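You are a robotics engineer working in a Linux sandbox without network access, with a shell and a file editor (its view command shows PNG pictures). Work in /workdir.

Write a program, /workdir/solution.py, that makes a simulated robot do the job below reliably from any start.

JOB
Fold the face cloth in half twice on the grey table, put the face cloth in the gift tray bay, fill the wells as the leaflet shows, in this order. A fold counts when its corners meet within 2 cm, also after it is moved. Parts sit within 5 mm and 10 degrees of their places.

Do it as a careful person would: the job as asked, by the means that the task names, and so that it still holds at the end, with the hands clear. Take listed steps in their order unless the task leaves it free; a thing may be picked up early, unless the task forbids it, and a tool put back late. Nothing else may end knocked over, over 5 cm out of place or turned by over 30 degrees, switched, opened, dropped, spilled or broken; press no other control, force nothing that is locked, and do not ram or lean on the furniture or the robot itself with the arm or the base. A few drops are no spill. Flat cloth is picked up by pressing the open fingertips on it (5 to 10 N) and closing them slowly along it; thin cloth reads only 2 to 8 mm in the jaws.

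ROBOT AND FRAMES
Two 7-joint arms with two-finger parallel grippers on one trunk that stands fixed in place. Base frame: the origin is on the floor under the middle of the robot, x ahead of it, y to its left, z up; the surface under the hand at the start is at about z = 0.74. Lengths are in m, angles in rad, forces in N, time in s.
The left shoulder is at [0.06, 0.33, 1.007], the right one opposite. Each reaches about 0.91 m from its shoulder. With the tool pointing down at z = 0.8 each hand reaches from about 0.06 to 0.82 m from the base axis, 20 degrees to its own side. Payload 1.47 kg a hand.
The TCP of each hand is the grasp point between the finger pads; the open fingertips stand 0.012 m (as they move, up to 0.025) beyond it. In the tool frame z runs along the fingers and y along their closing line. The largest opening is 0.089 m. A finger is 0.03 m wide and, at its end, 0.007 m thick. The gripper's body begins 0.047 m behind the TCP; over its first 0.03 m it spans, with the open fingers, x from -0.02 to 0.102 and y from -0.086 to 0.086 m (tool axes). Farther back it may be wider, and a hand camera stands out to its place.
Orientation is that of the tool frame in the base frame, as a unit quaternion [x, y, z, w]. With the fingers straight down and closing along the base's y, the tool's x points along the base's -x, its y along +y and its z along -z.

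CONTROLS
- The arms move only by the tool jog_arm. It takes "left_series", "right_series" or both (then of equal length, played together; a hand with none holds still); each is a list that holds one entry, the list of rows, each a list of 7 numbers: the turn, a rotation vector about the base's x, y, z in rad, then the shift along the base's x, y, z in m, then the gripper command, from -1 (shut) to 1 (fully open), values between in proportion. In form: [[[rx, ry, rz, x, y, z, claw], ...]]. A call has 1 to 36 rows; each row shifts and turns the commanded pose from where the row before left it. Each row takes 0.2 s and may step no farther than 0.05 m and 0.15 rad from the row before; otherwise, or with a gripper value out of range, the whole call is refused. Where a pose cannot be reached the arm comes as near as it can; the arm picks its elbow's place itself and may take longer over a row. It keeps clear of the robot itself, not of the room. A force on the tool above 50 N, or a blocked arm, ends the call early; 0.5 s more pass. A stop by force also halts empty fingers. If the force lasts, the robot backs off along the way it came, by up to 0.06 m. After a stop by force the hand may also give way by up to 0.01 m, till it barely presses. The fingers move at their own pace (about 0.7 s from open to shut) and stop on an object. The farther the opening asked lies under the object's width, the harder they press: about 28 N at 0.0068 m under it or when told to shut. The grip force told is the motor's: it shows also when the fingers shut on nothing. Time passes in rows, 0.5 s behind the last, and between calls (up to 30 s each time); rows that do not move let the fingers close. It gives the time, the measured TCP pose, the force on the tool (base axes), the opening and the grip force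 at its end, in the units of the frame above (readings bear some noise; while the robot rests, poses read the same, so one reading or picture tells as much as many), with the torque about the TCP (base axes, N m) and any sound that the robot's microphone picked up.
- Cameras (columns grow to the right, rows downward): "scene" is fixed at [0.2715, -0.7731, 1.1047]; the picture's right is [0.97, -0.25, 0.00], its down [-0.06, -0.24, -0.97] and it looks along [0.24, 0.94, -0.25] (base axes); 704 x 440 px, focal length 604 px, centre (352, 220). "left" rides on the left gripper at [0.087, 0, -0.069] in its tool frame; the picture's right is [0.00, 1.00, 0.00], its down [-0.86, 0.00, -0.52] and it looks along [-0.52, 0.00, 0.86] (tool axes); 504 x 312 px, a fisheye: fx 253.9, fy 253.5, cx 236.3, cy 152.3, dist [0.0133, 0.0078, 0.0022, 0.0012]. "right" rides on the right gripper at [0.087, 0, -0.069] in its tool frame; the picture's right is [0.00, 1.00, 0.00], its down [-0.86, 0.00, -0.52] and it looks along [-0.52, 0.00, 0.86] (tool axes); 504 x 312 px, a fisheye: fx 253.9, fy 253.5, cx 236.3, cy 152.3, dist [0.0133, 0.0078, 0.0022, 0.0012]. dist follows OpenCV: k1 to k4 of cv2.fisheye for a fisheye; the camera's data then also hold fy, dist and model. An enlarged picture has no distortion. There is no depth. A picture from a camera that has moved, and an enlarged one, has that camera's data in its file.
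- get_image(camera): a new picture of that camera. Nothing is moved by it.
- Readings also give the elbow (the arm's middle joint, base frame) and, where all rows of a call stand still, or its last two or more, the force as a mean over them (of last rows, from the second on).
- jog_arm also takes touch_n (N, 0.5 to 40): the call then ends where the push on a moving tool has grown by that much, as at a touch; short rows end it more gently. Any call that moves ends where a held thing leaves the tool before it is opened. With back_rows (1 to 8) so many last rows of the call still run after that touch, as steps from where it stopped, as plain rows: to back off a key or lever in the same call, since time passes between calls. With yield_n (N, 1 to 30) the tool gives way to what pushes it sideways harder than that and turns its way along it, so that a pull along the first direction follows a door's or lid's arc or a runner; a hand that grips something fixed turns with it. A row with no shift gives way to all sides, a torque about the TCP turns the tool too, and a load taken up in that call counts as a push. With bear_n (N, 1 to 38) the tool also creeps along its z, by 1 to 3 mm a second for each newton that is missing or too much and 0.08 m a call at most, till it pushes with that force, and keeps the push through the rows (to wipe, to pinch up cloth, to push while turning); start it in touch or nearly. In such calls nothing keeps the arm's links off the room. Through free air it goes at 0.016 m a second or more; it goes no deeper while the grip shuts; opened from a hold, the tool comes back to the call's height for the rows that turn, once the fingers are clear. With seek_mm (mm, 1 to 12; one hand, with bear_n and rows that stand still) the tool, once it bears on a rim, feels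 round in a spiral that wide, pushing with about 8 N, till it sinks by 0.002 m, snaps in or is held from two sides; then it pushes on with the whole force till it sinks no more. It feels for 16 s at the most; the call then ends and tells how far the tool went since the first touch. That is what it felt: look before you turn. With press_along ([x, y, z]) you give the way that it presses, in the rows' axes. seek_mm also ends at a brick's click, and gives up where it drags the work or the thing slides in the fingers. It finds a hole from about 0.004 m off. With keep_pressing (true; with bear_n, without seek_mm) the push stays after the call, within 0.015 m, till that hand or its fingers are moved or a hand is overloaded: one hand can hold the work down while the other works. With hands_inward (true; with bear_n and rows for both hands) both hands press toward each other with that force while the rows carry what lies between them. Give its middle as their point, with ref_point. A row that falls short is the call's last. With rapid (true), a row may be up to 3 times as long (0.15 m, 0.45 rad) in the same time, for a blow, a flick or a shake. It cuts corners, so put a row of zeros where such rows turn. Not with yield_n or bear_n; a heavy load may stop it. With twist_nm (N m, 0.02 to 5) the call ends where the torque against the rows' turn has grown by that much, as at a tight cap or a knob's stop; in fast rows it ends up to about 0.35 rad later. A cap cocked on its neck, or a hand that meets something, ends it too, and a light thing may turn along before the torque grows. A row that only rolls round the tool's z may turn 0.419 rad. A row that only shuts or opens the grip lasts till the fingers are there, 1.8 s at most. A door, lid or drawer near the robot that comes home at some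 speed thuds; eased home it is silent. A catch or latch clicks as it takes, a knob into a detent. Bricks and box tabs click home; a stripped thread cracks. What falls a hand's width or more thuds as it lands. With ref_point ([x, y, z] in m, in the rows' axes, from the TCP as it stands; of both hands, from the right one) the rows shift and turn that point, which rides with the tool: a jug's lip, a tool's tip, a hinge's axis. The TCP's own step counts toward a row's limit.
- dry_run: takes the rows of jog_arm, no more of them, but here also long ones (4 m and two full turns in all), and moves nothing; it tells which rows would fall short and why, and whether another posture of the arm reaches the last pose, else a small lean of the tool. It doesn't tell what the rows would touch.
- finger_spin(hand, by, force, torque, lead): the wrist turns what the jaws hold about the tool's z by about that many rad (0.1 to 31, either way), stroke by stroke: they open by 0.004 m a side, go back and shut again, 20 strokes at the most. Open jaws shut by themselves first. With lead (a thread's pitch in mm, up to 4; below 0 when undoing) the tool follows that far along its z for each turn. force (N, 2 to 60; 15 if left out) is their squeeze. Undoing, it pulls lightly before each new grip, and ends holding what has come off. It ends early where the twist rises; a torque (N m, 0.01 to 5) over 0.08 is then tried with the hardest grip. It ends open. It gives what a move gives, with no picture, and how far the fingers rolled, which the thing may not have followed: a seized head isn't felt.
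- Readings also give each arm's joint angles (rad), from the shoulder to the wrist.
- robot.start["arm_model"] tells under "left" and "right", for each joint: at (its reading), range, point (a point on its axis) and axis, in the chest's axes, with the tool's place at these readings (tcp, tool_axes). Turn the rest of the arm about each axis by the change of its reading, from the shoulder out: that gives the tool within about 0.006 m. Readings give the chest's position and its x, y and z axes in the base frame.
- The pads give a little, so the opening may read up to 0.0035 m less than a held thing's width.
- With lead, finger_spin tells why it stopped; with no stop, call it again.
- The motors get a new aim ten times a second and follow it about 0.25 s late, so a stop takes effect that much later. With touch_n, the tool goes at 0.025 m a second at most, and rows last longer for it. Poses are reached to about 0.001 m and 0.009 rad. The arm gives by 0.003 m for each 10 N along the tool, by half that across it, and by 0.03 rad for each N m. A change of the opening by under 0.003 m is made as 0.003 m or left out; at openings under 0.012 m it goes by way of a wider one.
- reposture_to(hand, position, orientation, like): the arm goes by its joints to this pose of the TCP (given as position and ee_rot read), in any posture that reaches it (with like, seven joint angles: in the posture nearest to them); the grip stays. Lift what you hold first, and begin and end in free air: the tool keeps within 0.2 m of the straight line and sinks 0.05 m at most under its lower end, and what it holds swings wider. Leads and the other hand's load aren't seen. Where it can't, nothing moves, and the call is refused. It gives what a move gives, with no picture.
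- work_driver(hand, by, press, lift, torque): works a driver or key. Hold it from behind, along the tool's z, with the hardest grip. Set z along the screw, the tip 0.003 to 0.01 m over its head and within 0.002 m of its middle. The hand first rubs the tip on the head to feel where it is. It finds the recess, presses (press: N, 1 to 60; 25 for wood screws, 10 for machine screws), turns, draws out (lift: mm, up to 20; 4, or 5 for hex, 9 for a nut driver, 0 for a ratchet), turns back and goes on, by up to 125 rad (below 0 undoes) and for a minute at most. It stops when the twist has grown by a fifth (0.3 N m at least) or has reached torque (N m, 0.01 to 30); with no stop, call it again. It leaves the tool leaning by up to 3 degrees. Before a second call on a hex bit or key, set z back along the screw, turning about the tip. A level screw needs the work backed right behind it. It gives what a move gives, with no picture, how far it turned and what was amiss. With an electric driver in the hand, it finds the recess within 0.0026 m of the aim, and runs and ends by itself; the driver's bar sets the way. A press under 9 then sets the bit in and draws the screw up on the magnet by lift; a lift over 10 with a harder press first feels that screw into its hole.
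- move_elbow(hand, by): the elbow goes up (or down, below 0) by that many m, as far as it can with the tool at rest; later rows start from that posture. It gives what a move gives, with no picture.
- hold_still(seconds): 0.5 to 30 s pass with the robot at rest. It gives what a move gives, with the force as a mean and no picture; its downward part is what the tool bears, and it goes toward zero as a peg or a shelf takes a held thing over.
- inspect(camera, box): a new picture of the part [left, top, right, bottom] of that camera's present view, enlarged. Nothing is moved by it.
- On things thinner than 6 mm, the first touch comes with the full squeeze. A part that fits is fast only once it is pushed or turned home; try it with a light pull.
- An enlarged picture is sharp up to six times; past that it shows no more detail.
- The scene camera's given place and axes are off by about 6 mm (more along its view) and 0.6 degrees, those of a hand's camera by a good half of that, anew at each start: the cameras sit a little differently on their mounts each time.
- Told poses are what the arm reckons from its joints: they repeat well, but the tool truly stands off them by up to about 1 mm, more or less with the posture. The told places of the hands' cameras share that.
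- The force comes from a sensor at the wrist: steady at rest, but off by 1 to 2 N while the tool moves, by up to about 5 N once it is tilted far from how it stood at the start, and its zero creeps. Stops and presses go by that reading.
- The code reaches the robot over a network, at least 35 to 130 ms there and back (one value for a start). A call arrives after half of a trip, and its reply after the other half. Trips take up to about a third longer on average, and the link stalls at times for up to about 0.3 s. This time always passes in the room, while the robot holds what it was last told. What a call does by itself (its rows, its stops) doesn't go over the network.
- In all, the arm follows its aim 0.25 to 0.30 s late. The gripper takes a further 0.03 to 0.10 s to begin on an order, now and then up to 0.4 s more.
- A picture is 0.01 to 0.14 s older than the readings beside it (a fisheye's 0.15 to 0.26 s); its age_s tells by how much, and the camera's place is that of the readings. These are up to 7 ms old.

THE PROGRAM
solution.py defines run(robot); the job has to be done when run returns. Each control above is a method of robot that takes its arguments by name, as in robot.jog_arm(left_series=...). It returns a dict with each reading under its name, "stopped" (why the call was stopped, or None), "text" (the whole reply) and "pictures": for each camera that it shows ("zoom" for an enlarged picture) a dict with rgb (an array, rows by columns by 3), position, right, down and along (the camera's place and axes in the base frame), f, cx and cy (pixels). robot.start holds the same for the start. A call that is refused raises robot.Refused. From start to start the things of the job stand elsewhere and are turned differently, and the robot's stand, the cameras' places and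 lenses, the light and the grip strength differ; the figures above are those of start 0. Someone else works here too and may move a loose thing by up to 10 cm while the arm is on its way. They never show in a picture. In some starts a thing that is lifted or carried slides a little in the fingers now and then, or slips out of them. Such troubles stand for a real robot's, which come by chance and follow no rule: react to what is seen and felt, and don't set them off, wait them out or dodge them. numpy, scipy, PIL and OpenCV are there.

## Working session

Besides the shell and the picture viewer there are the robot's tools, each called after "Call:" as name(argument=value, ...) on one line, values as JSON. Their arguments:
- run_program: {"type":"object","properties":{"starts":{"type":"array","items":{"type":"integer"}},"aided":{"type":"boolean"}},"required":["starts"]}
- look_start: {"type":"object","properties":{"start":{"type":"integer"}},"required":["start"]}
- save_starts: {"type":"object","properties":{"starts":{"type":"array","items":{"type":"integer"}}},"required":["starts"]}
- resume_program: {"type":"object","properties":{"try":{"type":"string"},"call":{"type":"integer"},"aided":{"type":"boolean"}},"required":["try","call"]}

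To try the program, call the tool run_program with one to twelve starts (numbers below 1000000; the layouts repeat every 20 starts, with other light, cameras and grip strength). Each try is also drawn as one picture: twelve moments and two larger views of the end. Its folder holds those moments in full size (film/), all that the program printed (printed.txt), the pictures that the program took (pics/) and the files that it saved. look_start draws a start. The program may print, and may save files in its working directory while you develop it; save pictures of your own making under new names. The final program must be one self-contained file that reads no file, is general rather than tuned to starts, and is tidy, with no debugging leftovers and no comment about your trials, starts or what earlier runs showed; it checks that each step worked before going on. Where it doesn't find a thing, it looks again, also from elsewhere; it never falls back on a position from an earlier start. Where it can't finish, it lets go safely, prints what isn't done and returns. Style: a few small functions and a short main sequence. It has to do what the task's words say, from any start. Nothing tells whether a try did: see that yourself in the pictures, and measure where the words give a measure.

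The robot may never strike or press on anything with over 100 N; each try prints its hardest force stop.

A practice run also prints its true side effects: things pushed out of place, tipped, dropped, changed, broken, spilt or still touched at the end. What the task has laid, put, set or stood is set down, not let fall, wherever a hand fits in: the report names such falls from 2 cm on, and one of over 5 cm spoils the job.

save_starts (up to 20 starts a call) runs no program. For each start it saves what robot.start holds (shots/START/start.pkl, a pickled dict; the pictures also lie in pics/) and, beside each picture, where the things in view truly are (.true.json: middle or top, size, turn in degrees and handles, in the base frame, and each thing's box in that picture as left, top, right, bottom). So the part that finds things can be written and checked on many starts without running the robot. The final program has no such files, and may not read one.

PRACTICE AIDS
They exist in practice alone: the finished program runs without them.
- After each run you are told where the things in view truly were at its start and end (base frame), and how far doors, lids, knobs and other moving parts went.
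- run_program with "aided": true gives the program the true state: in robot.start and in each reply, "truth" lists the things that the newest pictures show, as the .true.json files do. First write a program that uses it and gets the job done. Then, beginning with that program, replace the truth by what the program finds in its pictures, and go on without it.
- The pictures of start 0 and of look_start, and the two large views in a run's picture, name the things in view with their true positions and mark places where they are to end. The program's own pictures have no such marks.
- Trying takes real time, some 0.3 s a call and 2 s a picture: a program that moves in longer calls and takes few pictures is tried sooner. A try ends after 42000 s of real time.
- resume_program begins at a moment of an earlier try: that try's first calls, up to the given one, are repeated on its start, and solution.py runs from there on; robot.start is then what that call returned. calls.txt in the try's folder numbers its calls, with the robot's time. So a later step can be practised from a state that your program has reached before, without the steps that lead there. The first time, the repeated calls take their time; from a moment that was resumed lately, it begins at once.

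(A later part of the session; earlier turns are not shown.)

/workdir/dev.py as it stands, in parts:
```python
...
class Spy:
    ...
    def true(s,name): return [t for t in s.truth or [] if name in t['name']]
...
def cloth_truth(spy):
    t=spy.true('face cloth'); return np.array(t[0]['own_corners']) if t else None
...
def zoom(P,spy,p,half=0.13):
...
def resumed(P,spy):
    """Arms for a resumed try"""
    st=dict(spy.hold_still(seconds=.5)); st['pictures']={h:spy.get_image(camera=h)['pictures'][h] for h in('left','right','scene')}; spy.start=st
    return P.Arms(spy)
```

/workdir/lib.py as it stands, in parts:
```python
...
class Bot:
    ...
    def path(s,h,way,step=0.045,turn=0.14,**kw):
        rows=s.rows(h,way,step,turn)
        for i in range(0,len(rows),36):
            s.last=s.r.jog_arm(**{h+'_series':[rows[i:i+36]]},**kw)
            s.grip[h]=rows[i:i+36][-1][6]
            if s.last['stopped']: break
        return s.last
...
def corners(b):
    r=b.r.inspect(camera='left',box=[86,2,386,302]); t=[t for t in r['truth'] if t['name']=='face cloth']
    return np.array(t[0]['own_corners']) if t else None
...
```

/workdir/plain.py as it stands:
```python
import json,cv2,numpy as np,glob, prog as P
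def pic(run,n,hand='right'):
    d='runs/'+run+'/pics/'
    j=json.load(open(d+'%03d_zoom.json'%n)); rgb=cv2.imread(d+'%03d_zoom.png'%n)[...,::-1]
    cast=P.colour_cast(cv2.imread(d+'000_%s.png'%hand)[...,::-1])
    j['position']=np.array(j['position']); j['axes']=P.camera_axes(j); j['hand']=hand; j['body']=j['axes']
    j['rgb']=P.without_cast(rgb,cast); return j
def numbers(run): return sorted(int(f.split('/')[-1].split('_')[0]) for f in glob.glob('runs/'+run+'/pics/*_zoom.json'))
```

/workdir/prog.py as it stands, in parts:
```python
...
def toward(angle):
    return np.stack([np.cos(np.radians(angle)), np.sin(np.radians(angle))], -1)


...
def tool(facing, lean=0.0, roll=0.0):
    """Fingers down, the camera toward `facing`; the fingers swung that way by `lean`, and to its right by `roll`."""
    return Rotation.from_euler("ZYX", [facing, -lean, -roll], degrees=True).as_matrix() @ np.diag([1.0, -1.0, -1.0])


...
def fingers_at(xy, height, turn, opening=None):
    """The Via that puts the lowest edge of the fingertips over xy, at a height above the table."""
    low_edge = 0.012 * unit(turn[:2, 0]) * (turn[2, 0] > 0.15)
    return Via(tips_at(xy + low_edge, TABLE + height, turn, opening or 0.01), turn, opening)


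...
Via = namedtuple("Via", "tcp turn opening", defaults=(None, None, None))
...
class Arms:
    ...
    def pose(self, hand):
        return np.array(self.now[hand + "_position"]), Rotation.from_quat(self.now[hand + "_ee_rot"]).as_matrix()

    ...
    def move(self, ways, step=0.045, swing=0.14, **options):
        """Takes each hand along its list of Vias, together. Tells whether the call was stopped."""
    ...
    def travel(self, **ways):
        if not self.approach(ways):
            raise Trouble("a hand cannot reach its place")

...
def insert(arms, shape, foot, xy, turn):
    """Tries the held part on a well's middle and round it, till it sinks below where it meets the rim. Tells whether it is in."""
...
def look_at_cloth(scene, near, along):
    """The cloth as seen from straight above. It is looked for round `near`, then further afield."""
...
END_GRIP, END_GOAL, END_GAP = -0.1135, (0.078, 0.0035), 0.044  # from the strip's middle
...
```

Call:
run_program(starts=[224,231,233,229,230,232,228,223,225,212,216,220], aided=true)

```text
start 224: the program ran to its end; ended at 206 s after 139 calls; force stops 0; side effects: none; picture: runs/038_start224/film.png
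truly, at the start (base frame, m): face cloth middle [0.51, 0.184, 0.76], its own corners [[0.526, 0.257, 0.743], [0.454, 0.194, 0.743], [0.486, 0.043, 0.743], [0.612, 0.244, 0.744]], 36% lying open; grey table top [0.659, 0.161, 0.74], turned -90.0 degrees; gift tray bay top [0.576, -0.059, 0.744], turned -90.0 degrees; yellow guest soap middle [0.304, 0.12, 0.752], turned 173.0 degrees; orange guest soap middle [0.34, -0.091, 0.752], turned 80.0 degrees; red guest soap middle [0.394, -0.003, 0.752], turned 126.0 degrees; purple guest soap middle [0.425, -0.269, 0.752], turned 109.0 degrees; blue guest soap middle [0.35, -0.251, 0.752], turned -59.0 degrees; green guest soap middle [0.406, -0.13, 0.752], turned -99.0 degrees; bath oil vial middle [0.4, -0.071, 0.774], turned -99.0 degrees; bath oil vial middle [0.326, -0.311, 0.774], turned 28.0 degrees; lip balm stick middle [0.397, -0.183, 0.772], turned 25.0 degrees; lip balm stick middle [0.355, -0.148, 0.772], turned -122.0 degrees; lip balm stick middle [0.45, -0.201, 0.772], turned -94.0 degrees; yellow soap strip middle [0.549, -0.386, 0.747], turned -1.0 degrees; gift tray middle [0.576, -0.137, 0.752], turned -90.0 degrees
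truly, at the end (base frame, m): face cloth middle [0.578, -0.061, 0.757], its own corners [[0.639, -0.003, 0.748], [0.639, 0.005, 0.767], [0.64, 0.015, 0.761], [0.638, 0.005, 0.755]], 26% lying open; grey table top [0.659, 0.161, 0.74], turned -90.0 degrees; gift tray bay top [0.576, -0.059, 0.744], turned -90.0 degrees; yellow guest soap middle [0.321, 0.076, 0.752], turned -177.0 degrees; orange guest soap middle [0.34, -0.091, 0.752], turned 80.0 degrees; red guest soap middle [0.394, -0.003, 0.752], turned 126.0 degrees; purple guest soap middle [0.425, -0.269, 0.752], turned 109.0 degrees; blue guest soap middle [0.35, -0.251, 0.752], turned -59.0 degrees; green guest soap middle [0.406, -0.13, 0.752], turned -99.0 degrees; bath oil vial middle [0.4, -0.071, 0.774], turned -99.0 degrees; bath oil vial middle [0.326, -0.311, 0.774], turned 28.0 degrees; lip balm stick middle [0.397, -0.183, 0.772], turned 25.0 degrees; lip balm stick middle [0.355, -0.148, 0.772], turned -122.0 degrees; lip balm stick middle [0.45, -0.201, 0.772], turned -94.0 degrees; teal t-shirt middle [0.712, 0.39, 0.775], its own corners (two of the hem, then the upper outer ends) [[0.631, 0.396, 0.742], [0.708, 0.411, 0.742], [0.728, 0.293, 0.741], [0.652, 0.464, 0.743]], the middle of its top edge [0.791, 0.335, 0.741], 17% lying open; purple soap strip middle [0.549, -0.43, 0.747], turned 0.0 degrees

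start 231: the program ran to its end; ended at 204 s after 136 calls; force stops 0; side effects: none; picture: runs/038_start231/film.png
truly, at the start (base frame, m): face cloth middle [0.56, 0.234, 0.76], its own corners [[0.576, 0.307, 0.743], [0.504, 0.244, 0.743], [0.536, 0.093, 0.743], [0.662, 0.294, 0.744]], 36% lying open; grey table top [0.709, 0.211, 0.74], turned -90.0 degrees; gift tray bay top [0.626, -0.009, 0.744], turned -90.0 degrees; yellow guest soap middle [0.476, -0.032, 0.752], turned 1.0 degrees; orange guest soap middle [0.385, 0.022, 0.752], turned 155.0 degrees; red guest soap middle [0.362, 0.19, 0.752], turned -159.0 degrees; purple guest soap middle [0.472, 0.07, 0.752], turned 50.0 degrees; blue guest soap middle [0.411, -0.241, 0.752], turned -146.0 degrees; green guest soap middle [0.41, -0.069, 0.752], turned -4.0 degrees; bath oil vial middle [0.474, -0.231, 0.774], turned -50.0 degrees; bath oil vial middle [0.38, -0.131, 0.774], turned 3.0 degrees; lip balm stick middle [0.484, -0.185, 0.772], turned 3.0 degrees; lip balm stick middle [0.369, -0.178, 0.772], turned 106.0 degrees; lip balm stick middle [0.411, -0.175, 0.772], turned 35.0 degrees; yellow soap strip middle [0.599, -0.336, 0.747], turned -1.0 degrees; purple soap strip middle [0.599, -0.38, 0.747], turned 0.0 degrees
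truly, at the end (base frame, m): face cloth middle [0.624, -0.01, 0.757], its own corners [[0.689, 0.05, 0.748], [0.688, 0.05, 0.767], [0.688, 0.062, 0.762], [0.682, 0.058, 0.755]], 27% lying open; grey table top [0.709, 0.211, 0.74], turned -90.0 degrees; gift tray bay top [0.626, -0.009, 0.744], turned -90.0 degrees; yellow guest soap middle [0.476, -0.032, 0.752], turned 1.0 degrees; orange guest soap middle [0.385, 0.022, 0.752], turned 155.0 degrees; red guest soap middle [0.369, 0.126, 0.752], turned -148.0 degrees; purple guest soap middle [0.472, 0.07, 0.752], turned 50.0 degrees; blue guest soap middle [0.411, -0.241, 0.752], turned -146.0 degrees; green guest soap middle [0.41, -0.069, 0.752], turned -4.0 degrees; bath oil vial middle [0.474, -0.231, 0.774], turned -50.0 degrees; bath oil vial middle [0.38, -0.131, 0.774], turned 3.0 degrees; lip balm stick middle [0.484, -0.185, 0.772], turned 3.0 degrees; lip balm stick middle [0.369, -0.178, 0.772], turned 106.0 degrees; lip balm stick middle [0.411, -0.175, 0.772], turned 35.0 degrees; teal t-shirt middle [0.762, 0.44, 0.775], its own corners (two of the hem, then the upper outer ends) [[0.681, 0.446, 0.742], [0.758, 0.461, 0.742], [0.778, 0.343, 0.741], [0.702, 0.514, 0.743]], the middle of its top edge [0.841, 0.385, 0.741], 17% lying open; gift tray middle [0.626, -0.087, 0.752], turned -90.0 degrees

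start 233: the program ran to its end; ended at 206 s after 136 calls; force stops 0; side effects: none; picture: runs/038_start233/film.png
truly, at the start (base frame, m): face cloth middle [0.56, 0.284, 0.76], its own corners [[0.576, 0.357, 0.743], [0.504, 0.294, 0.743], [0.536, 0.143, 0.743], [0.662, 0.344, 0.744]], 36% lying open; grey table top [0.709, 0.261, 0.74], turned -90.0 degrees; gift tray bay top [0.626, 0.041, 0.744], turned -90.0 degrees; yellow guest soap middle [0.483, 0.075, 0.752], turned 84.0 degrees; orange guest soap middle [0.363, 0.208, 0.752], turned -110.0 degrees; red guest soap middle [0.48, 0.154, 0.752], turned -177.0 degrees; purple guest soap middle [0.471, -0.188, 0.752], turned 85.0 degrees; blue guest soap middle [0.372, -0.054, 0.752], turned 46.0 degrees; green guest soap middle [0.439, -0.129, 0.752], turned -6.0 degrees; bath oil vial middle [0.416, 0.051, 0.774], turned 6.0 degrees; bath oil vial middle [0.491, -0.106, 0.774], turned -74.0 degrees; lip balm stick middle [0.498, -0.02, 0.772], turned -96.0 degrees; lip balm stick middle [0.365, 0.124, 0.772], turned -110.0 degrees; lip balm stick middle [0.383, -0.128, 0.772], turned -68.0 degrees; gift tray middle [0.626, -0.037, 0.752], turned -90.0 degrees; yellow soap strip middle [0.599, -0.286, 0.747], turned -1.0 degrees
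truly, at the end (base frame, m): face cloth middle [0.625, 0.041, 0.757], its own corners [[0.687, 0.097, 0.747], [0.684, 0.106, 0.765], [0.691, 0.117, 0.761], [0.688, 0.106, 0.752]], 26% lying open; grey table top [0.709, 0.261, 0.74], turned -90.0 degrees; gift tray bay top [0.626, 0.041, 0.744], turned -90.0 degrees; yellow guest soap middle [0.483, 0.075, 0.752], turned 84.0 degrees; orange guest soap middle [0.377, 0.177, 0.752], turned -90.0 degrees; red guest soap middle [0.48, 0.154, 0.752], turned -177.0 degrees; purple guest soap middle [0.471, -0.188, 0.752], turned 85.0 degrees; blue guest soap middle [0.372, -0.054, 0.752], turned 46.0 degrees; green guest soap middle [0.439, -0.129, 0.752], turned -6.0 degrees; bath oil vial middle [0.416, 0.051, 0.774], turned 6.0 degrees; bath oil vial middle [0.491, -0.106, 0.774], turned -74.0 degrees; lip balm stick middle [0.498, -0.02, 0.772], turned -96.0 degrees; lip balm stick middle [0.365, 0.124, 0.772], turned -110.0 degrees; lip balm stick middle [0.383, -0.128, 0.772], turned -68.0 degrees; teal t-shirt middle [0.762, 0.49, 0.775], its own corners (two of the hem, then the upper outer ends) [[0.681, 0.496, 0.742], [0.758, 0.511, 0.742], [0.778, 0.393, 0.741], [0.702, 0.564, 0.743]], the middle of its top edge [0.841, 0.435, 0.741], 17% lying open; gift tray middle [0.626, -0.037, 0.752], turned -90.0 degrees

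start 229: the program ran to its end; ended at 226 s after 146 calls; force stops 0; side effects: none; picture: runs/038_start229/film.png
truly, at the start (base frame, m): face cloth middle [0.56, 0.284, 0.76], its own corners [[0.576, 0.357, 0.743], [0.504, 0.294, 0.743], [0.536, 0.143, 0.743], [0.662, 0.344, 0.744]], 36% lying open; grey table top [0.709, 0.261, 0.74], turned -90.0 degrees; gift tray bay top [0.626, 0.041, 0.744], turned -90.0 degrees; yellow guest soap middle [0.485, 0.047, 0.752], turned 71.0 degrees; orange guest soap middle [0.379, -0.011, 0.752], turned -50.0 degrees; red guest soap middle [0.346, 0.123, 0.752], turned 153.0 degrees; purple guest soap middle [0.48, -0.149, 0.752], turned -2.0 degrees; blue guest soap middle [0.412, -0.16, 0.752], turned 104.0 degrees; green guest soap middle [0.423, -0.085, 0.752], turned -86.0 degrees; bath oil vial middle [0.419, 0.132, 0.774], turned 90.0 degrees; bath oil vial middle [0.351, -0.117, 0.774], turned -85.0 degrees; lip balm stick middle [0.486, 0.152, 0.772], turned -148.0 degrees; lip balm stick middle [0.472, 0.104, 0.772], turned -137.0 degrees; lip balm stick middle [0.478, -0.075, 0.772], turned 31.0 degrees; gift tray middle [0.626, -0.037, 0.752], turned -90.0 degrees; yellow soap strip middle [0.599, -0.286, 0.747], turned -1.0 degrees
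truly, at the end (base frame, m): face cloth middle [0.625, 0.043, 0.757], its own corners [[0.692, 0.095, 0.748], [0.683, 0.111, 0.764], [0.688, 0.12, 0.759], [0.69, 0.104, 0.751]], 28% lying open; grey table top [0.709, 0.261, 0.74], turned -90.0 degrees; gift tray bay top [0.626, 0.041, 0.744], turned -90.0 degrees; yellow guest soap middle [0.485, 0.047, 0.752], turned 71.0 degrees; orange guest soap middle [0.379, -0.011, 0.752], turned -50.0 degrees; red guest soap middle [0.346, 0.123, 0.752], turned 153.0 degrees; purple guest soap middle [0.48, -0.149, 0.752], turned -2.0 degrees; blue guest soap middle [0.412, -0.16, 0.752], turned 104.0 degrees; green guest soap middle [0.423, -0.085, 0.752], turned -86.0 degrees; bath oil vial middle [0.416, 0.118, 0.774], turned 90.0 degrees; bath oil vial middle [0.351, -0.117, 0.774], turned -85.0 degrees; lip balm stick middle [0.417, 0.058, 0.772], turned 177.0 degrees; lip balm stick middle [0.472, 0.104, 0.772], turned -137.0 degrees; lip balm stick middle [0.478, -0.075, 0.772], turned 31.0 degrees; teal t-shirt middle [0.762, 0.49, 0.775], its own corners (two of the hem, then the upper outer ends) [[0.681, 0.496, 0.742], [0.758, 0.511, 0.742], [0.778, 0.393, 0.741], [0.702, 0.564, 0.743]], the middle of its top edge [0.841, 0.435, 0.741], 17% lying open; gift tray middle [0.626, -0.037, 0.752], turned -90.0 degrees

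start 230: the program ran to its end; ended at 229 s after 149 calls; force stops 0; side effects: none; picture: runs/038_start230/film.png
truly, at the start (base frame, m): face cloth middle [0.51, 0.234, 0.76], its own corners [[0.526, 0.307, 0.743], [0.454, 0.244, 0.743], [0.486, 0.093, 0.743], [0.612, 0.294, 0.744]], 36% lying open; grey table top [0.659, 0.211, 0.74], turned -90.0 degrees; gift tray bay top [0.576, -0.009, 0.744], turned -90.0 degrees; yellow guest soap middle [0.422, 0.025, 0.752], turned 76.0 degrees; orange guest soap middle [0.343, 0.006, 0.752], turned -145.0 degrees; red guest soap middle [0.357, 0.084, 0.752], turned 97.0 degrees; purple guest soap middle [0.422, -0.217, 0.752], turned -167.0 degrees; blue guest soap middle [0.359, -0.186, 0.752], turned 91.0 degrees; green guest soap middle [0.365, -0.107, 0.752], turned 85.0 degrees; bath oil vial middle [0.442, 0.105, 0.774], turned 73.0 degrees; bath oil vial middle [0.405, -0.052, 0.774], turned -52.0 degrees; lip balm stick middle [0.307, 0.151, 0.772], turned 24.0 degrees; lip balm stick middle [0.305, -0.262, 0.772], turned 177.0 degrees; lip balm stick middle [0.303, -0.137, 0.772], turned -89.0 degrees; gift tray middle [0.576, -0.087, 0.752], turned -90.0 degrees; yellow soap strip middle [0.549, -0.336, 0.747], turned -1.0 degrees
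truly, at the end (base frame, m): face cloth middle [0.578, -0.01, 0.757], its own corners [[0.646, 0.043, 0.747], [0.64, 0.055, 0.765], [0.642, 0.066, 0.757], [0.642, 0.052, 0.754]], 26% lying open; grey table top [0.659, 0.211, 0.74], turned -90.0 degrees; gift tray bay top [0.576, -0.009, 0.744], turned -90.0 degrees; yellow guest soap middle [0.422, 0.025, 0.752], turned 76.0 degrees; orange guest soap middle [0.343, 0.006, 0.752], turned -145.0 degrees; red guest soap middle [0.357, 0.084, 0.752], turned 97.0 degrees; purple guest soap middle [0.422, -0.217, 0.752], turned -167.0 degrees; blue guest soap middle [0.359, -0.186, 0.752], turned 91.0 degrees; green guest soap middle [0.365, -0.107, 0.752], turned 85.0 degrees; bath oil vial middle [0.319, -0.053, 0.774], turned 73.0 degrees; bath oil vial middle [0.405, -0.052, 0.774], turned -52.0 degrees; lip balm stick middle [0.427, -0.105, 0.772], turned 33.0 degrees; lip balm stick middle [0.305, -0.262, 0.772], turned 177.0 degrees; lip balm stick middle [0.303, -0.137, 0.772], turned -89.0 degrees; teal t-shirt middle [0.712, 0.44, 0.775], its own corners (two of the hem, then the upper outer ends) [[0.631, 0.446, 0.742], [0.708, 0.461, 0.742], [0.728, 0.343, 0.741], [0.652, 0.514, 0.743]], the middle of its top edge [0.791, 0.385, 0.741], 17% lying open; gift leaflet middle [0.829, 0.037, 0.873], turned -102.0 degrees

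start 232: the program ran to its end; ended at 209 s after 136 calls; force stops 0; side effects: none; picture: runs/038_start232/film.png
truly, at the start (base frame, m): face cloth middle [0.56, 0.234, 0.76], its own corners [[0.576, 0.307, 0.743], [0.504, 0.244, 0.743], [0.536, 0.093, 0.743], [0.662, 0.294, 0.744]], 36% lying open; grey table top [0.709, 0.211, 0.74], turned -90.0 degrees; gift tray bay top [0.626, -0.009, 0.744], turned -90.0 degrees; yellow guest soap middle [0.473, 0.093, 0.752], turned 48.0 degrees; orange guest soap middle [0.435, -0.038, 0.752], turned 85.0 degrees; red guest soap middle [0.399, 0.079, 0.752], turned 90.0 degrees; purple guest soap middle [0.446, 0.02, 0.752], turned 174.0 degrees; blue guest soap middle [0.392, -0.149, 0.752], turned -87.0 degrees; green guest soap middle [0.478, -0.152, 0.752], turned 115.0 degrees; bath oil vial middle [0.363, -0.008, 0.774], turned 147.0 degrees; bath oil vial middle [0.445, -0.232, 0.774], turned -108.0 degrees; lip balm stick middle [0.351, 0.077, 0.772], turned -33.0 degrees; lip balm stick middle [0.378, -0.235, 0.772], turned -155.0 degrees; lip balm stick middle [0.362, -0.101, 0.772], turned 166.0 degrees; gift tray middle [0.626, -0.087, 0.752], turned -90.0 degrees; yellow soap strip middle [0.599, -0.336, 0.747], turned -1.0 degrees
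truly, at the end (base frame, m): face cloth middle [0.628, -0.008, 0.757], its own corners [[0.692, 0.048, 0.748], [0.689, 0.058, 0.766], [0.691, 0.067, 0.761], [0.689, 0.058, 0.754]], 27% lying open; grey table top [0.709, 0.211, 0.74], turned -90.0 degrees; gift tray bay top [0.626, -0.009, 0.744], turned -90.0 degrees; yellow guest soap middle [0.473, 0.093, 0.752], turned 48.0 degrees; orange guest soap middle [0.435, -0.038, 0.752], turned 85.0 degrees; red guest soap middle [0.399, 0.079, 0.752], turned 90.0 degrees; purple guest soap middle [0.446, 0.02, 0.752], turned 174.0 degrees; blue guest soap middle [0.392, -0.149, 0.752], turned -87.0 degrees; green guest soap middle [0.478, -0.152, 0.752], turned 115.0 degrees; bath oil vial middle [0.363, -0.008, 0.774], turned 147.0 degrees; bath oil vial middle [0.445, -0.232, 0.774], turned -108.0 degrees; lip balm stick middle [0.481, -0.085, 0.772], turned -34.0 degrees; lip balm stick middle [0.378, -0.235, 0.772], turned -155.0 degrees; lip balm stick middle [0.362, -0.101, 0.772], turned 166.0 degrees; teal t-shirt middle [0.762, 0.44, 0.775], its own corners (two of the hem, then the upper outer ends) [[0.681, 0.446, 0.742], [0.758, 0.461, 0.742], [0.778, 0.343, 0.741], [0.702, 0.514, 0.743]], the middle of its top edge [0.841, 0.385, 0.741], 17% lying open; gift leaflet middle [0.899, 0.034, 0.873], turned -106.0 degrees

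start 228: the program ran to its end; ended at 200 s after 136 calls; force stops 0; side effects: none; picture: runs/038_start228/film.png
truly, at the start (base frame, m): face cloth middle [0.61, 0.234, 0.76], its own corners [[0.626, 0.307, 0.743], [0.554, 0.244, 0.743], [0.586, 0.093, 0.743], [0.712, 0.294, 0.744]], 36% lying open; grey table top [0.759, 0.211, 0.74], turned -90.0 degrees; gift tray bay top [0.676, -0.009, 0.744], turned -90.0 degrees; yellow guest soap middle [0.492, 0.019, 0.752], turned 163.0 degrees; orange guest soap middle [0.412, -0.001, 0.752], turned 79.0 degrees; red guest soap middle [0.521, 0.103, 0.752], turned 167.0 degrees; purple guest soap middle [0.441, -0.249, 0.752], turned -121.0 degrees; blue guest soap middle [0.433, -0.171, 0.752], turned -123.0 degrees; green guest soap middle [0.484, -0.107, 0.752], turned 81.0 degrees; bath oil vial middle [0.405, 0.172, 0.774], turned -11.0 degrees; bath oil vial middle [0.512, -0.037, 0.774], turned -44.0 degrees; lip balm stick middle [0.521, -0.229, 0.772], turned -156.0 degrees; lip balm stick middle [0.533, -0.104, 0.772], turned 28.0 degrees; lip balm stick middle [0.427, -0.096, 0.772], turned 53.0 degrees; gift tray middle [0.676, -0.087, 0.752], turned -90.0 degrees; yellow soap strip middle [0.649, -0.336, 0.747], turned -1.0 degrees
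truly, at the end (base frame, m): face cloth middle [0.679, -0.001, 0.757], its own corners [[0.741, 0.062, 0.748], [0.742, 0.062, 0.767], [0.741, 0.074, 0.761], [0.738, 0.068, 0.755]], 26% lying open; grey table top [0.759, 0.211, 0.74], turned -90.0 degrees; gift tray bay top [0.676, -0.009, 0.744], turned -90.0 degrees; yellow guest soap middle [0.492, 0.019, 0.752], turned 163.0 degrees; orange guest soap middle [0.412, -0.001, 0.752], turned 79.0 degrees; red guest soap middle [0.521, 0.103, 0.752], turned 167.0 degrees; purple guest soap middle [0.441, -0.249, 0.752], turned -121.0 degrees; blue guest soap middle [0.433, -0.171, 0.752], turned -123.0 degrees; green guest soap middle [0.484, -0.107, 0.752], turned 81.0 degrees; bath oil vial middle [0.422, 0.068, 0.774], turned -11.0 degrees; bath oil vial middle [0.512, -0.037, 0.774], turned -44.0 degrees; lip balm stick middle [0.521, -0.229, 0.772], turned -156.0 degrees; lip balm stick middle [0.533, -0.104, 0.772], turned 28.0 degrees; lip balm stick middle [0.427, -0.096, 0.772], turned 53.0 degrees; teal t-shirt middle [0.812, 0.44, 0.775], its own corners (two of the hem, then the upper outer ends) [[0.731, 0.446, 0.742], [0.808, 0.461, 0.742], [0.828, 0.343, 0.741], [0.752, 0.514, 0.743]], the middle of its top edge [0.891, 0.385, 0.741], 17% lying open; gift tray middle [0.676, -0.087, 0.752], turned -90.0 degrees

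start 223: the program ran to its end; ended at 206 s after 136 calls; force stops 0; side effects: none; picture: runs/038_start223/film.png
truly, at the start (base frame, m): face cloth middle [0.61, 0.384, 0.76], its own corners [[0.626, 0.457, 0.743], [0.554, 0.394, 0.743], [0.586, 0.243, 0.743], [0.712, 0.444, 0.744]], 36% lying open; grey table top [0.759, 0.361, 0.74], turned -90.0 degrees; gift tray bay top [0.676, 0.141, 0.744], turned -90.0 degrees; yellow guest soap middle [0.463, 0.241, 0.752], turned -67.0 degrees; orange guest soap middle [0.444, -0.084, 0.752], turned -134.0 degrees; red guest soap middle [0.509, 0.168, 0.752], turned 169.0 degrees; purple guest soap middle [0.524, 0.06, 0.752], turned 170.0 degrees; blue guest soap middle [0.428, 0.052, 0.752], turned -47.0 degrees; green guest soap middle [0.528, 0.244, 0.752], turned -91.0 degrees; bath oil vial middle [0.411, 0.139, 0.774], turned 178.0 degrees; bath oil vial middle [0.436, -0.019, 0.774], turned 98.0 degrees; lip balm stick middle [0.4, 0.233, 0.772], turned -170.0 degrees; lip balm stick middle [0.442, 0.181, 0.772], turned -96.0 degrees; lip balm stick middle [0.479, -0.017, 0.772], turned 16.0 degrees; yellow soap strip middle [0.649, -0.186, 0.747], turned -1.0 degrees; purple soap strip middle [0.649, -0.229, 0.747], turned 0.0 degrees
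truly, at the end (base frame, m): face cloth middle [0.674, 0.139, 0.756], its own corners [[0.74, 0.204, 0.748], [0.74, 0.195, 0.768], [0.737, 0.21, 0.764], [0.733, 0.209, 0.757]], 27% lying open; grey table top [0.759, 0.361, 0.74], turned -90.0 degrees; gift tray bay top [0.676, 0.141, 0.744], turned -90.0 degrees; yellow guest soap middle [0.463, 0.241, 0.752], turned -67.0 degrees; orange guest soap middle [0.444, -0.084, 0.752], turned -134.0 degrees; red guest soap middle [0.509, 0.168, 0.752], turned 169.0 degrees; purple guest soap middle [0.524, 0.06, 0.752], turned 170.0 degrees; blue guest soap middle [0.428, 0.052, 0.752], turned -47.0 degrees; green guest soap middle [0.528, 0.244, 0.752], turned -91.0 degrees; bath oil vial middle [0.411, 0.139, 0.774], turned 178.0 degrees; bath oil vial middle [0.436, -0.019, 0.774], turned 98.0 degrees; lip balm stick middle [0.466, 0.118, 0.772], turned -170.0 degrees; lip balm stick middle [0.442, 0.181, 0.772], turned -96.0 degrees; lip balm stick middle [0.479, -0.017, 0.772], turned 16.0 degrees; teal t-shirt middle [0.812, 0.59, 0.775], its own corners (two of the hem, then the upper outer ends) [[0.731, 0.596, 0.742], [0.808, 0.611, 0.742], [0.828, 0.493, 0.741], [0.752, 0.664, 0.743]], the middle of its top edge [0.891, 0.535, 0.741], 17% lying open; gift tray middle [0.676, 0.063, 0.752], turned -90.0 degrees

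start 225: the program ran to its end; ended at 181 s after 126 calls; force stops 0; side effects: none; picture: runs/038_start225/film.png
truly, at the start (base frame, m): face cloth middle [0.66, 0.334, 0.76], its own corners [[0.676, 0.407, 0.743], [0.604, 0.344, 0.743], [0.636, 0.193, 0.743], [0.762, 0.394, 0.744]], 36% lying open; grey table top [0.809, 0.311, 0.74], turned -90.0 degrees; gift tray bay top [0.726, 0.091, 0.744], turned -90.0 degrees; yellow guest soap middle [0.448, 0.199, 0.752], turned -61.0 degrees; orange guest soap middle [0.483, 0.058, 0.752], turned 109.0 degrees; red guest soap middle [0.527, 0.186, 0.752], turned 51.0 degrees; purple guest soap middle [0.5, -0.133, 0.752], turned 105.0 degrees; blue guest soap middle [0.58, 0.029, 0.752], turned -26.0 degrees; green guest soap middle [0.569, -0.047, 0.752], turned -19.0 degrees; bath oil vial middle [0.53, 0.118, 0.774], turned -94.0 degrees; bath oil vial middle [0.505, -0.079, 0.774], turned -17.0 degrees; lip balm stick middle [0.487, 0.116, 0.772], turned -113.0 degrees; lip balm stick middle [0.557, -0.124, 0.772], turned 95.0 degrees; lip balm stick middle [0.505, -0.008, 0.772], turned 20.0 degrees; yellow soap strip middle [0.699, -0.236, 0.747], turned -1.0 degrees; purple soap strip middle [0.699, -0.279, 0.747], turned 0.0 degrees
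truly, at the end (base frame, m): face cloth middle [0.727, 0.092, 0.757], its own corners [[0.788, 0.15, 0.747], [0.787, 0.156, 0.766], [0.791, 0.167, 0.762], [0.789, 0.159, 0.755]], 26% lying open; grey table top [0.809, 0.311, 0.74], turned -90.0 degrees; gift tray bay top [0.726, 0.091, 0.744], turned -90.0 degrees; yellow guest soap middle [0.448, 0.199, 0.752], turned -61.0 degrees; orange guest soap middle [0.483, 0.058, 0.752], turned 109.0 degrees; red guest soap middle [0.527, 0.186, 0.752], turned 51.0 degrees; purple guest soap middle [0.5, -0.133, 0.752], turned 105.0 degrees; blue guest soap middle [0.58, 0.029, 0.752], turned -26.0 degrees; green guest soap middle [0.569, -0.047, 0.752], turned -19.0 degrees; bath oil vial middle [0.53, 0.118, 0.774], turned -94.0 degrees; bath oil vial middle [0.505, -0.079, 0.774], turned -17.0 degrees; lip balm stick middle [0.487, 0.116, 0.772], turned -113.0 degrees; lip balm stick middle [0.557, -0.124, 0.772], turned 95.0 degrees; lip balm stick middle [0.505, -0.008, 0.772], turned 20.0 degrees; teal t-shirt middle [0.862, 0.54, 0.775], its own corners (two of the hem, then the upper outer ends) [[0.781, 0.546, 0.742], [0.858, 0.561, 0.742], [0.878, 0.443, 0.741], [0.802, 0.614, 0.743]], the middle of its top edge [0.941, 0.485, 0.741], 17% lying open; gift tray middle [0.726, 0.013, 0.752], turned -90.0 degrees

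start 212: the program ran to its end; ended at 210 s after 139 calls; force stops 0; side effects: none; picture: runs/038_start212/film.png
truly, at the start (base frame, m): face cloth middle [0.56, 0.234, 0.76], its own corners [[0.576, 0.307, 0.743], [0.504, 0.244, 0.743], [0.536, 0.093, 0.743], [0.662, 0.294, 0.744]], 36% lying open; grey table top [0.709, 0.211, 0.74], turned -90.0 degrees; gift tray bay top [0.626, -0.009, 0.744], turned -90.0 degrees; yellow guest soap middle [0.473, 0.093, 0.752], turned 48.0 degrees; orange guest soap middle [0.435, -0.038, 0.752], turned 85.0 degrees; red guest soap middle [0.399, 0.079, 0.752], turned 90.0 degrees; purple guest soap middle [0.446, 0.02, 0.752], turned 174.0 degrees; blue guest soap middle [0.392, -0.149, 0.752], turned -87.0 degrees; green guest soap middle [0.478, -0.152, 0.752], turned 115.0 degrees; bath oil vial middle [0.363, -0.008, 0.774], turned 147.0 degrees; bath oil vial middle [0.445, -0.232, 0.774], turned -108.0 degrees; lip balm stick middle [0.351, 0.077, 0.772], turned -33.0 degrees; lip balm stick middle [0.378, -0.235, 0.772], turned -155.0 degrees; lip balm stick middle [0.362, -0.101, 0.772], turned 166.0 degrees; yellow soap strip middle [0.599, -0.336, 0.747], turned -1.0 degrees; purple soap strip middle [0.599, -0.38, 0.747], turned 0.0 degrees
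truly, at the end (base frame, m): face cloth middle [0.629, -0.006, 0.757], its own corners [[0.693, 0.055, 0.748], [0.693, 0.053, 0.767], [0.694, 0.065, 0.763], [0.688, 0.063, 0.755]], 27% lying open; grey table top [0.709, 0.211, 0.74], turned -90.0 degrees; gift tray bay top [0.626, -0.009, 0.744], turned -90.0 degrees; yellow guest soap middle [0.473, 0.093, 0.752], turned 48.0 degrees; orange guest soap middle [0.435, -0.038, 0.752], turned 85.0 degrees; red guest soap middle [0.399, 0.079, 0.752], turned 90.0 degrees; purple guest soap middle [0.446, 0.02, 0.752], turned 174.0 degrees; blue guest soap middle [0.392, -0.149, 0.752], turned -87.0 degrees; green guest soap middle [0.478, -0.152, 0.752], turned 115.0 degrees; bath oil vial middle [0.363, -0.008, 0.774], turned 147.0 degrees; bath oil vial middle [0.445, -0.232, 0.774], turned -108.0 degrees; lip balm stick middle [0.479, -0.086, 0.772], turned -34.0 degrees; lip balm stick middle [0.378, -0.235, 0.772], turned -155.0 degrees; lip balm stick middle [0.362, -0.101, 0.772], turned 166.0 degrees; teal t-shirt middle [0.762, 0.44, 0.775], its own corners (two of the hem, then the upper outer ends) [[0.681, 0.446, 0.742], [0.758, 0.461, 0.742], [0.778, 0.343, 0.741], [0.702, 0.514, 0.743]], the middle of its top edge [0.841, 0.385, 0.741], 17% lying open; gift leaflet middle [0.899, 0.034, 0.873], turned -106.0 degrees

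start 216: the program ran to its end; ended at 176 s after 126 calls; force stops 0; side effects: none; picture: runs/038_start216/film.png
truly, at the start (base frame, m): face cloth middle [0.51, 0.334, 0.76], its own corners [[0.526, 0.407, 0.743], [0.454, 0.344, 0.743], [0.486, 0.193, 0.743], [0.612, 0.394, 0.744]], 36% lying open; grey table top [0.659, 0.311, 0.74], turned -90.0 degrees; gift tray bay top [0.576, 0.091, 0.744], turned -90.0 degrees; yellow guest soap middle [0.423, 0.162, 0.752], turned -26.0 degrees; orange guest soap middle [0.419, 0.073, 0.752], turned 154.0 degrees; red guest soap middle [0.346, 0.123, 0.752], turned 100.0 degrees; purple guest soap middle [0.43, -0.136, 0.752], turned 94.0 degrees; blue guest soap middle [0.327, -0.055, 0.752], turned -40.0 degrees; green guest soap middle [0.329, -0.128, 0.752], turned -83.0 degrees; bath oil vial middle [0.3, 0.176, 0.774], turned -123.0 degrees; bath oil vial middle [0.441, -0.059, 0.774], turned -50.0 degrees; lip balm stick middle [0.385, -0.019, 0.772], turned 168.0 degrees; lip balm stick middle [0.363, 0.037, 0.772], turned -24.0 degrees; lip balm stick middle [0.313, 0.002, 0.772], turned -119.0 degrees; gift tray middle [0.576, 0.013, 0.752], turned -90.0 degrees; yellow soap strip middle [0.549, -0.236, 0.747], turned -1.0 degrees
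truly, at the end (base frame, m): face cloth middle [0.576, 0.091, 0.757], its own corners [[0.64, 0.151, 0.748], [0.638, 0.152, 0.767], [0.639, 0.164, 0.763], [0.638, 0.158, 0.756]], 26% lying open; grey table top [0.659, 0.311, 0.74], turned -90.0 degrees; gift tray bay top [0.576, 0.091, 0.744], turned -90.0 degrees; yellow guest soap middle [0.423, 0.162, 0.752], turned -26.0 degrees; orange guest soap middle [0.419, 0.073, 0.752], turned 154.0 degrees; red guest soap middle [0.346, 0.123, 0.752], turned 100.0 degrees; purple guest soap middle [0.43, -0.136, 0.752], turned 94.0 degrees; blue guest soap middle [0.327, -0.055, 0.752], turned -40.0 degrees; green guest soap middle [0.329, -0.128, 0.752], turned -83.0 degrees; bath oil vial middle [0.3, 0.176, 0.774], turned -123.0 degrees; bath oil vial middle [0.441, -0.059, 0.774], turned -50.0 degrees; lip balm stick middle [0.385, -0.019, 0.772], turned 168.0 degrees; lip balm stick middle [0.363, 0.037, 0.772], turned -24.0 degrees; lip balm stick middle [0.313, 0.002, 0.772], turned -119.0 degrees; teal t-shirt middle [0.712, 0.54, 0.775], its own corners (two of the hem, then the upper outer ends) [[0.631, 0.546, 0.742], [0.708, 0.561, 0.742], [0.728, 0.443, 0.741], [0.652, 0.614, 0.743]], the middle of its top edge [0.791, 0.485, 0.741], 17% lying open; gift leaflet middle [0.869, 0.152, 0.873], turned -98.0 degrees

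start 220: the program ran to its end; ended at 225 s after 146 calls; force stops 0; side effects: none; picture: runs/038_start220/film.png
truly, at the start (base frame, m): face cloth middle [0.56, 0.334, 0.76], its own corners [[0.576, 0.407, 0.743], [0.504, 0.344, 0.743], [0.536, 0.193, 0.743], [0.662, 0.394, 0.744]], 36% lying open; grey table top [0.709, 0.311, 0.74], turned -90.0 degrees; gift tray bay top [0.626, 0.091, 0.744], turned -90.0 degrees; yellow guest soap middle [0.447, 0.114, 0.752], turned 146.0 degrees; orange guest soap middle [0.39, 0.038, 0.752], turned 7.0 degrees; red guest soap middle [0.371, 0.165, 0.752], turned -144.0 degrees; purple guest soap middle [0.429, -0.128, 0.752], turned -21.0 degrees; blue guest soap middle [0.405, -0.046, 0.752], turned -168.0 degrees; green guest soap middle [0.49, -0.047, 0.752], turned 87.0 degrees; bath oil vial middle [0.432, 0.182, 0.774], turned 108.0 degrees; bath oil vial middle [0.367, -0.132, 0.774], turned -144.0 degrees; lip balm stick middle [0.492, 0.181, 0.772], turned 75.0 degrees; lip balm stick middle [0.473, 0.042, 0.772], turned -123.0 degrees; lip balm stick middle [0.347, -0.022, 0.772], turned 83.0 degrees; yellow soap strip middle [0.599, -0.236, 0.747], turned -1.0 degrees; gift tray middle [0.626, 0.013, 0.752], turned -90.0 degrees
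truly, at the end (base frame, m): face cloth middle [0.627, 0.091, 0.757], its own corners [[0.692, 0.149, 0.749], [0.69, 0.154, 0.767], [0.69, 0.165, 0.761], [0.686, 0.159, 0.754]], 26% lying open; grey table top [0.709, 0.311, 0.74], turned -90.0 degrees; gift tray bay top [0.626, 0.091, 0.744], turned -90.0 degrees; yellow guest soap middle [0.447, 0.114, 0.752], turned 146.0 degrees; orange guest soap middle [0.39, 0.038, 0.752], turned 7.0 degrees; red guest soap middle [0.371, 0.165, 0.752], turned -144.0 degrees; purple guest soap middle [0.429, -0.128, 0.752], turned -21.0 degrees; blue guest soap middle [0.405, -0.046, 0.752], turned -168.0 degrees; green guest soap middle [0.49, -0.047, 0.752], turned 87.0 degrees; bath oil vial middle [0.481, 0.165, 0.774], turned 108.0 degrees; bath oil vial middle [0.367, -0.132, 0.774], turned -144.0 degrees; lip balm stick middle [0.37, 0.099, 0.772], turned 75.0 degrees; lip balm stick middle [0.473, 0.042, 0.772], turned -123.0 degrees; lip balm stick middle [0.347, -0.022, 0.772], turned 83.0 degrees; teal t-shirt middle [0.762, 0.54, 0.775], its own corners (two of the hem, then the upper outer ends) [[0.681, 0.546, 0.742], [0.758, 0.561, 0.742], [0.778, 0.443, 0.741], [0.702, 0.614, 0.743]], the middle of its top edge [0.841, 0.485, 0.741], 17% lying open; gift tray middle [0.626, 0.013, 0.752], turned -90.0 degrees
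```

```bash
cd /workdir
python t43.py 038 | cut -c1-220; grep -h "ST\|cloth folds [12]" runs/038_start229/log.txt runs/038_start223/log.txt | cut -c1-150
```

```text
038 212  L284 W137 a 94 BL ( 68,134) BR ( 61,-143) Lf ( -8,  5) R (  5, 13) w [10.9] | BLmv ( -0,-15) top ( -1,  2) 3rd (  2, 10) 2nd ( -7,  6) | end (  0, -2) (  1, 10) ( -5,  8) 12
038 216  L286 W140 a 94 BL ( 67,133) BR ( 57,-144) Lf ( -5,  4) R ( 10, 12) w [10.8] | BLmv (  3,-14) top ( -4,  7) 3rd (  1, 14) 2nd ( -4,  6) | end ( -2,  1) ( -1, 13) ( -2,  7) 13
038 220  L286 W139 a 93 BL ( 68,134) BR ( 61,-143) Lf ( -6,  6) R (  8, 13) w [10.6] | BLmv (  2,-14) top ( -1, 10) 3rd (  1, 16) 2nd ( -4,  7) | end ( -2,  5) ( -2, 16) ( -6, 10) 16
038 223  L280 W140 a 92 BL ( 67,135) BR ( 63,-140) Lf ( -6, -1) R (  0,  5) w [10.9] | BLmv ( -0, -9) top (  1, -3) 3rd (  1,  8) 2nd ( -5,  1) | end (  0, -9) ( -3,  6) ( -7,  5) 16
038 224  L288 W140 a 94 BL ( 67,134) BR ( 61,-145) Lf ( -4,  4) R (  8, 12) w [10.7] | BLmv ( -0,-16) top ( -1,  9) 3rd (  2, 17) 2nd ( -2,  5) | end (  0,  8) (  1, 18) ( -1,  8) 18
038 225  L289 W141 a 93 BL ( 66,134) BR ( 58,-144) Lf ( -3,  4) R (  9, 13) w [10.8] | BLmv (  1,-15) top ( -3,  8) 3rd (  4, 15) 2nd ( -1,  5) | end ( -1,  6) (  3, 17) (  1,  9) 17
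038 228  L279 W136 a 93 BL ( 68,137) BR ( 63,-139) Lf ( -8,  3) R (  3,  8) w [10.5] | BLmv ( -1,-15) top ( -1,  7) 3rd ( -0, 16) 2nd ( -6,  3) | end (  1,  0) (  0, 12) ( -3,  6) 12
038 229  L285 W139 a 97 BL ( 68,132) BR ( 59,-142) Lf ( -4,  3) R (  9,  9) w [10.1] | BLmv ( -2,-15) top ( -7, 14) 3rd ( -1, 21) 2nd ( -2,  3) | end ( -9, 16) ( -4, 25) ( -2,  9) 25
038 230  L287 W142 a 93 BL ( 68,132) BR ( 58,-146) Lf ( -5,  4) R (  8, 11) w [8.5] | BLmv (  2,-14) top ( -6, 12) 3rd ( -1, 21) 2nd ( -3,  4) | end ( -6, 12) ( -4, 23) ( -4,  9) 23
038 231  L288 W140 a 94 BL ( 68,135) BR ( 61,-143) Lf ( -8,  4) R (  7, 14) w [10.3] | BLmv (  2,-15) top ( -4,  5) 3rd (  2, 12) 2nd ( -7,  5) | end ( -1,  0) ( -1, 12) ( -7,  8) 12
038 232  L288 W140 a 94 BL ( 71,134) BR ( 62,-144) Lf (-10,  4) R (  8, 12) w [10.8] | BLmv (  1,-15) top ( -3, 10) 3rd (  0, 17) 2nd ( -7,  6) | end ( -3, 10) ( -1, 19) ( -3, 10) 19
038 233  L287 W140 a 96 BL ( 66,132) BR ( 58,-141) Lf ( -0,  5) R ( 11, 10) w [10.8] | BLmv ( -1,-14) top ( -5, 10) 3rd (  7, 16) 2nd (  1,  5) | end ( -3,  9) (  4, 20) (  1,  9) 20
93 t=147 cloth folds 1 rag 0 L284 W139 a96 | -229,264,3 -206,-9,3 -198,1,4 -233,267,8 open 0.51 top 21 edge -374.5
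  ST second_fold 98 w10.1 tip -266,12,7 | -229,249,3 -217,-17,3 -205,-13,3 -232,252,8
  ST second_fold 100 w10.1 tip -288,204,26 | -229,249,3 -235,182,27 -220,198,31 -232,252,8
104 t=163 cloth folds 2 rag 0 L150 W141 a96 | at -232,258: 3,-9,3 -6,4,21 0,12,17 1,-6,9 SPREAD 21/25 open 0.27 top 35 edge -374.5
121 t=185 cloth folds 2 rag 0 L150 W141 a-180 | at -397,384: 11,3,2 -5,-5,17 -12,2,12 6,1,6 SPREAD 23/25 open 0.27 top 32 edge -374.5
  ST take_open_side 129 w10.7 tip -377,321,5 | -393,385,1 -407,377,21 -416,383,15 -398,384,5
  ST lay_in_bay 131 w9.7 tip -85,-280,144 | -23,-257,149 -30,-276,180 -24,-270,183 -24,-258,157
  ST lay_in_bay 133 w9.7 tip -84,-187,32 | -20,-168,22 -27,-165,58 -21,-156,56 -21,-161,30
137 t=217 cloth folds 2 rag 0 L154 W144 a91 | at -21,-154: 4,-12,8 -5,4,24 0,13,19 2,-3,11 SPREAD 25/27 open 0.28 top 38 edge -374.5
83 t=129 cloth folds 1 rag 0 L280 W139 a91 | -224,260,3 -220,-15,3 -220,-10,9 -230,259,17 open 0.51 top 20 edge -374.3
  ST second_fold 88 w10.9 tip -282,11,6 | -224,248,3 -231,-22,3 -227,-18,9 -230,248,17
  ST second_fold 90 w10.5 tip -287,200,26 | -224,248,3 -232,170,29 -227,179,36 -230,248,18
94 t=145 cloth folds 2 rag 0 L147 W144 a91 | at -225,252: 1,-1,3 2,-4,25 2,7,21 -4,0,12 SPREAD 11/22 open 0.27 top 34 edge -374.3
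111 t=167 cloth folds 2 rag 0 L146 W141 a-182 | at -398,287: 3,1,-1 3,1,21 -6,2,16 1,-4,9 SPREAD 9/22 open 0.26 top 32 edge -374.3
  ST take_open_side 119 w10.9 tip -376,223,6 | -401,286,4 -398,285,27 -408,286,25 -402,281,16
  ST lay_in_bay 121 w10.1 tip -86,-279,143 | -26,-247,153 -23,-282,174 -23,-272,179 -29,-259,164
  ST lay_in_bay 123 w10.1 tip -83,-188,32 | -22,-159,25 -21,-171,54 -20,-162,56 -27,-159,39
127 t=197 cloth folds 2 rag 0 L150 W145 a90 | at -22,-156: 3,-1,8 3,-10,28 0,5,24 -4,4,17 SPREAD 15/21 open 0.27 top 37 edge -374.3
```

```bash
cd /workdir
cat > pat_dev.py <<'E'
import sys; sys.path.insert(0,'/workdir')
import traceback, prog as P, dev
from dev import *
from prog import *
class S:
    def note_cloth(s,o): pass
def begin(robot):
    spy=Spy(robot); spy.cap=1e9; arms=resumed(P,spy); sc=S(); sc.arms=arms
    spy.O=np.array([t for t in spy.truth if t['name']=='grey table'][0]['top'][:2]) if spy.true('grey table') else np.zeros(2)
    spy.get_image(camera='left'); c=cloth_truth(spy)
    return spy,arms,sc,look_at_cloth(sc,c[:,:2].mean(0)-[.06,.06],90)
def state(spy,arms,name,pic=True):
    tcp,turn=arms.pose('left'); spy.get_image(camera='left'); c=cloth_truth(spy)
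    if pic: zoom(P,spy,tcp,.1); c=cloth_truth(spy) if c is None else c
    if c is None: return print(name,'none')
    c=c[np.argsort(c[:,2])]; e=np.rint((c-c[0]*[1,1,0]-[0,0,.74])*1000).astype(int); t=spy.true('face cloth')[0]
    print(name,spy.n,'L1 %d,%d'%tuple(c[0,:2]*1000),'|',' '.join('%d,%d,%d'%tuple(q) for q in e[1:]),'spread %.0f'%np.linalg.norm(e[:,None,:2]-e[None,:,:2],axis=2).max(),'top %d open %.2f'%((t['top_z']-.74)*1000,t['lies_open']))
E
cat > solution.py <<'E'
import sys; sys.path.insert(0,'/workdir')
from pat_dev import *
def run(robot):
    spy,arms,sc,sq=begin(robot); state(spy,arms,'before')
    ahead,side=toward(sq.along),toward(sq.along-90); turn=tool(sq.along-180); gap=.06; z=.002
    edge=sq.middle+sq.length/2*ahead+.02*side
    at=lambda d,h:fingers_at(edge+(.015+d)*ahead,h,turn,gap)
    arms.travel(left=at(.015,.1)); arms.move({'left':[at(.015,z),Via()]})
    for d in (0,-.008,-.016,-.024,-.032):
        arms.move({'left':[at(d,z),Via()]},step=.005); state(spy,arms,'push %d'%(d*1000))
    arms.move({'left':[at(.01,z),at(.01,.1)]},step=.02); state(spy,arms,'after')
    c=look_at_cloth(sc,sq.middle,90); print(c[1:])
E
```

```text
(no output)
```

Call:
resume_program(try="038_start229", call=104, aided=true)

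```text
start 229: the program ran to its end; ended at 185 s after 33 calls; force stops 0; side effects: none; picture: runs/039_start229/film.png
truly, at the start (base frame, m): face cloth middle [0.56, 0.284, 0.76], its own corners [[0.576, 0.357, 0.743], [0.504, 0.294, 0.743], [0.536, 0.143, 0.743], [0.662, 0.344, 0.744]], 36% lying open; grey table top [0.709, 0.261, 0.74], turned -90.0 degrees; gift tray bay top [0.626, 0.041, 0.744], turned -90.0 degrees; yellow guest soap middle [0.485, 0.047, 0.752], turned 71.0 degrees; orange guest soap middle [0.379, -0.011, 0.752], turned -50.0 degrees; red guest soap middle [0.346, 0.123, 0.752], turned 153.0 degrees; purple guest soap middle [0.48, -0.149, 0.752], turned -2.0 degrees; blue guest soap middle [0.412, -0.16, 0.752], turned 104.0 degrees; green guest soap middle [0.423, -0.085, 0.752], turned -86.0 degrees; bath oil vial middle [0.419, 0.132, 0.774], turned 90.0 degrees; bath oil vial middle [0.351, -0.117, 0.774], turned -85.0 degrees; lip balm stick middle [0.486, 0.152, 0.772], turned -148.0 degrees; lip balm stick middle [0.472, 0.104, 0.772], turned -137.0 degrees; lip balm stick middle [0.478, -0.075, 0.772], turned 31.0 degrees; gift tray middle [0.626, -0.037, 0.752], turned -90.0 degrees; yellow soap strip middle [0.599, -0.286, 0.747], turned -1.0 degrees
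truly, at the end (base frame, m): face cloth middle [0.421, 0.434, 0.753], its own corners [[0.483, 0.493, 0.743], [0.476, 0.505, 0.759], [0.48, 0.511, 0.749], [0.481, 0.496, 0.749]], 27% lying open; grey table top [0.709, 0.261, 0.74], turned -90.0 degrees; gift tray bay top [0.626, 0.041, 0.744], turned -90.0 degrees; yellow guest soap middle [0.485, 0.047, 0.752], turned 71.0 degrees; orange guest soap middle [0.379, -0.011, 0.752], turned -50.0 degrees; red guest soap middle [0.346, 0.123, 0.752], turned 153.0 degrees; purple guest soap middle [0.48, -0.149, 0.752], turned -2.0 degrees; blue guest soap middle [0.412, -0.16, 0.752], turned 104.0 degrees; green guest soap middle [0.423, -0.085, 0.752], turned -86.0 degrees; bath oil vial middle [0.416, 0.118, 0.774], turned 90.0 degrees; bath oil vial middle [0.351, -0.117, 0.774], turned -85.0 degrees; lip balm stick middle [0.417, 0.058, 0.772], turned 177.0 degrees; lip balm stick middle [0.472, 0.104, 0.772], turned -137.0 degrees; lip balm stick middle [0.478, -0.075, 0.772], turned 31.0 degrees; orange soap strip middle [0.599, -0.417, 0.747], turned -1.0 degrees; blue soap strip middle [0.599, -0.46, 0.747], turned 0.0 degrees
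before 10 L1 480,510 | -2,3,9 -3,21,17 -9,13,21 spread 21 top 35 open 0.27
push 0 15 L1 480,510 | -2,3,9 -2,21,17 -8,13,21 spread 21 top 35 open 0.27
push -8 18 L1 480,510 | -2,3,8 -2,16,17 -9,11,25 spread 16 top 35 open 0.26
push -16 21 L1 480,508 | -3,3,8 -1,9,15 -8,7,27 spread 11 top 36 open 0.26
push -24 24 L1 482,501 | -4,2,8 -2,8,14 -9,6,26 spread 11 top 38 open 0.25
push -32 27 L1 482,493 | -3,2,8 -1,9,14 -8,6,26 spread 10 top 38 open 0.25
after 30 L1 483,493 | -3,18,9 -2,3,9 -7,12,19 spread 18 top 34 open 0.27
(array([0.4216, 0.4382]), np.float64(94.44533712882243), np.float64(0.1462972125019733), np.float64(0.13992421514290532), 2, np.False_)
```

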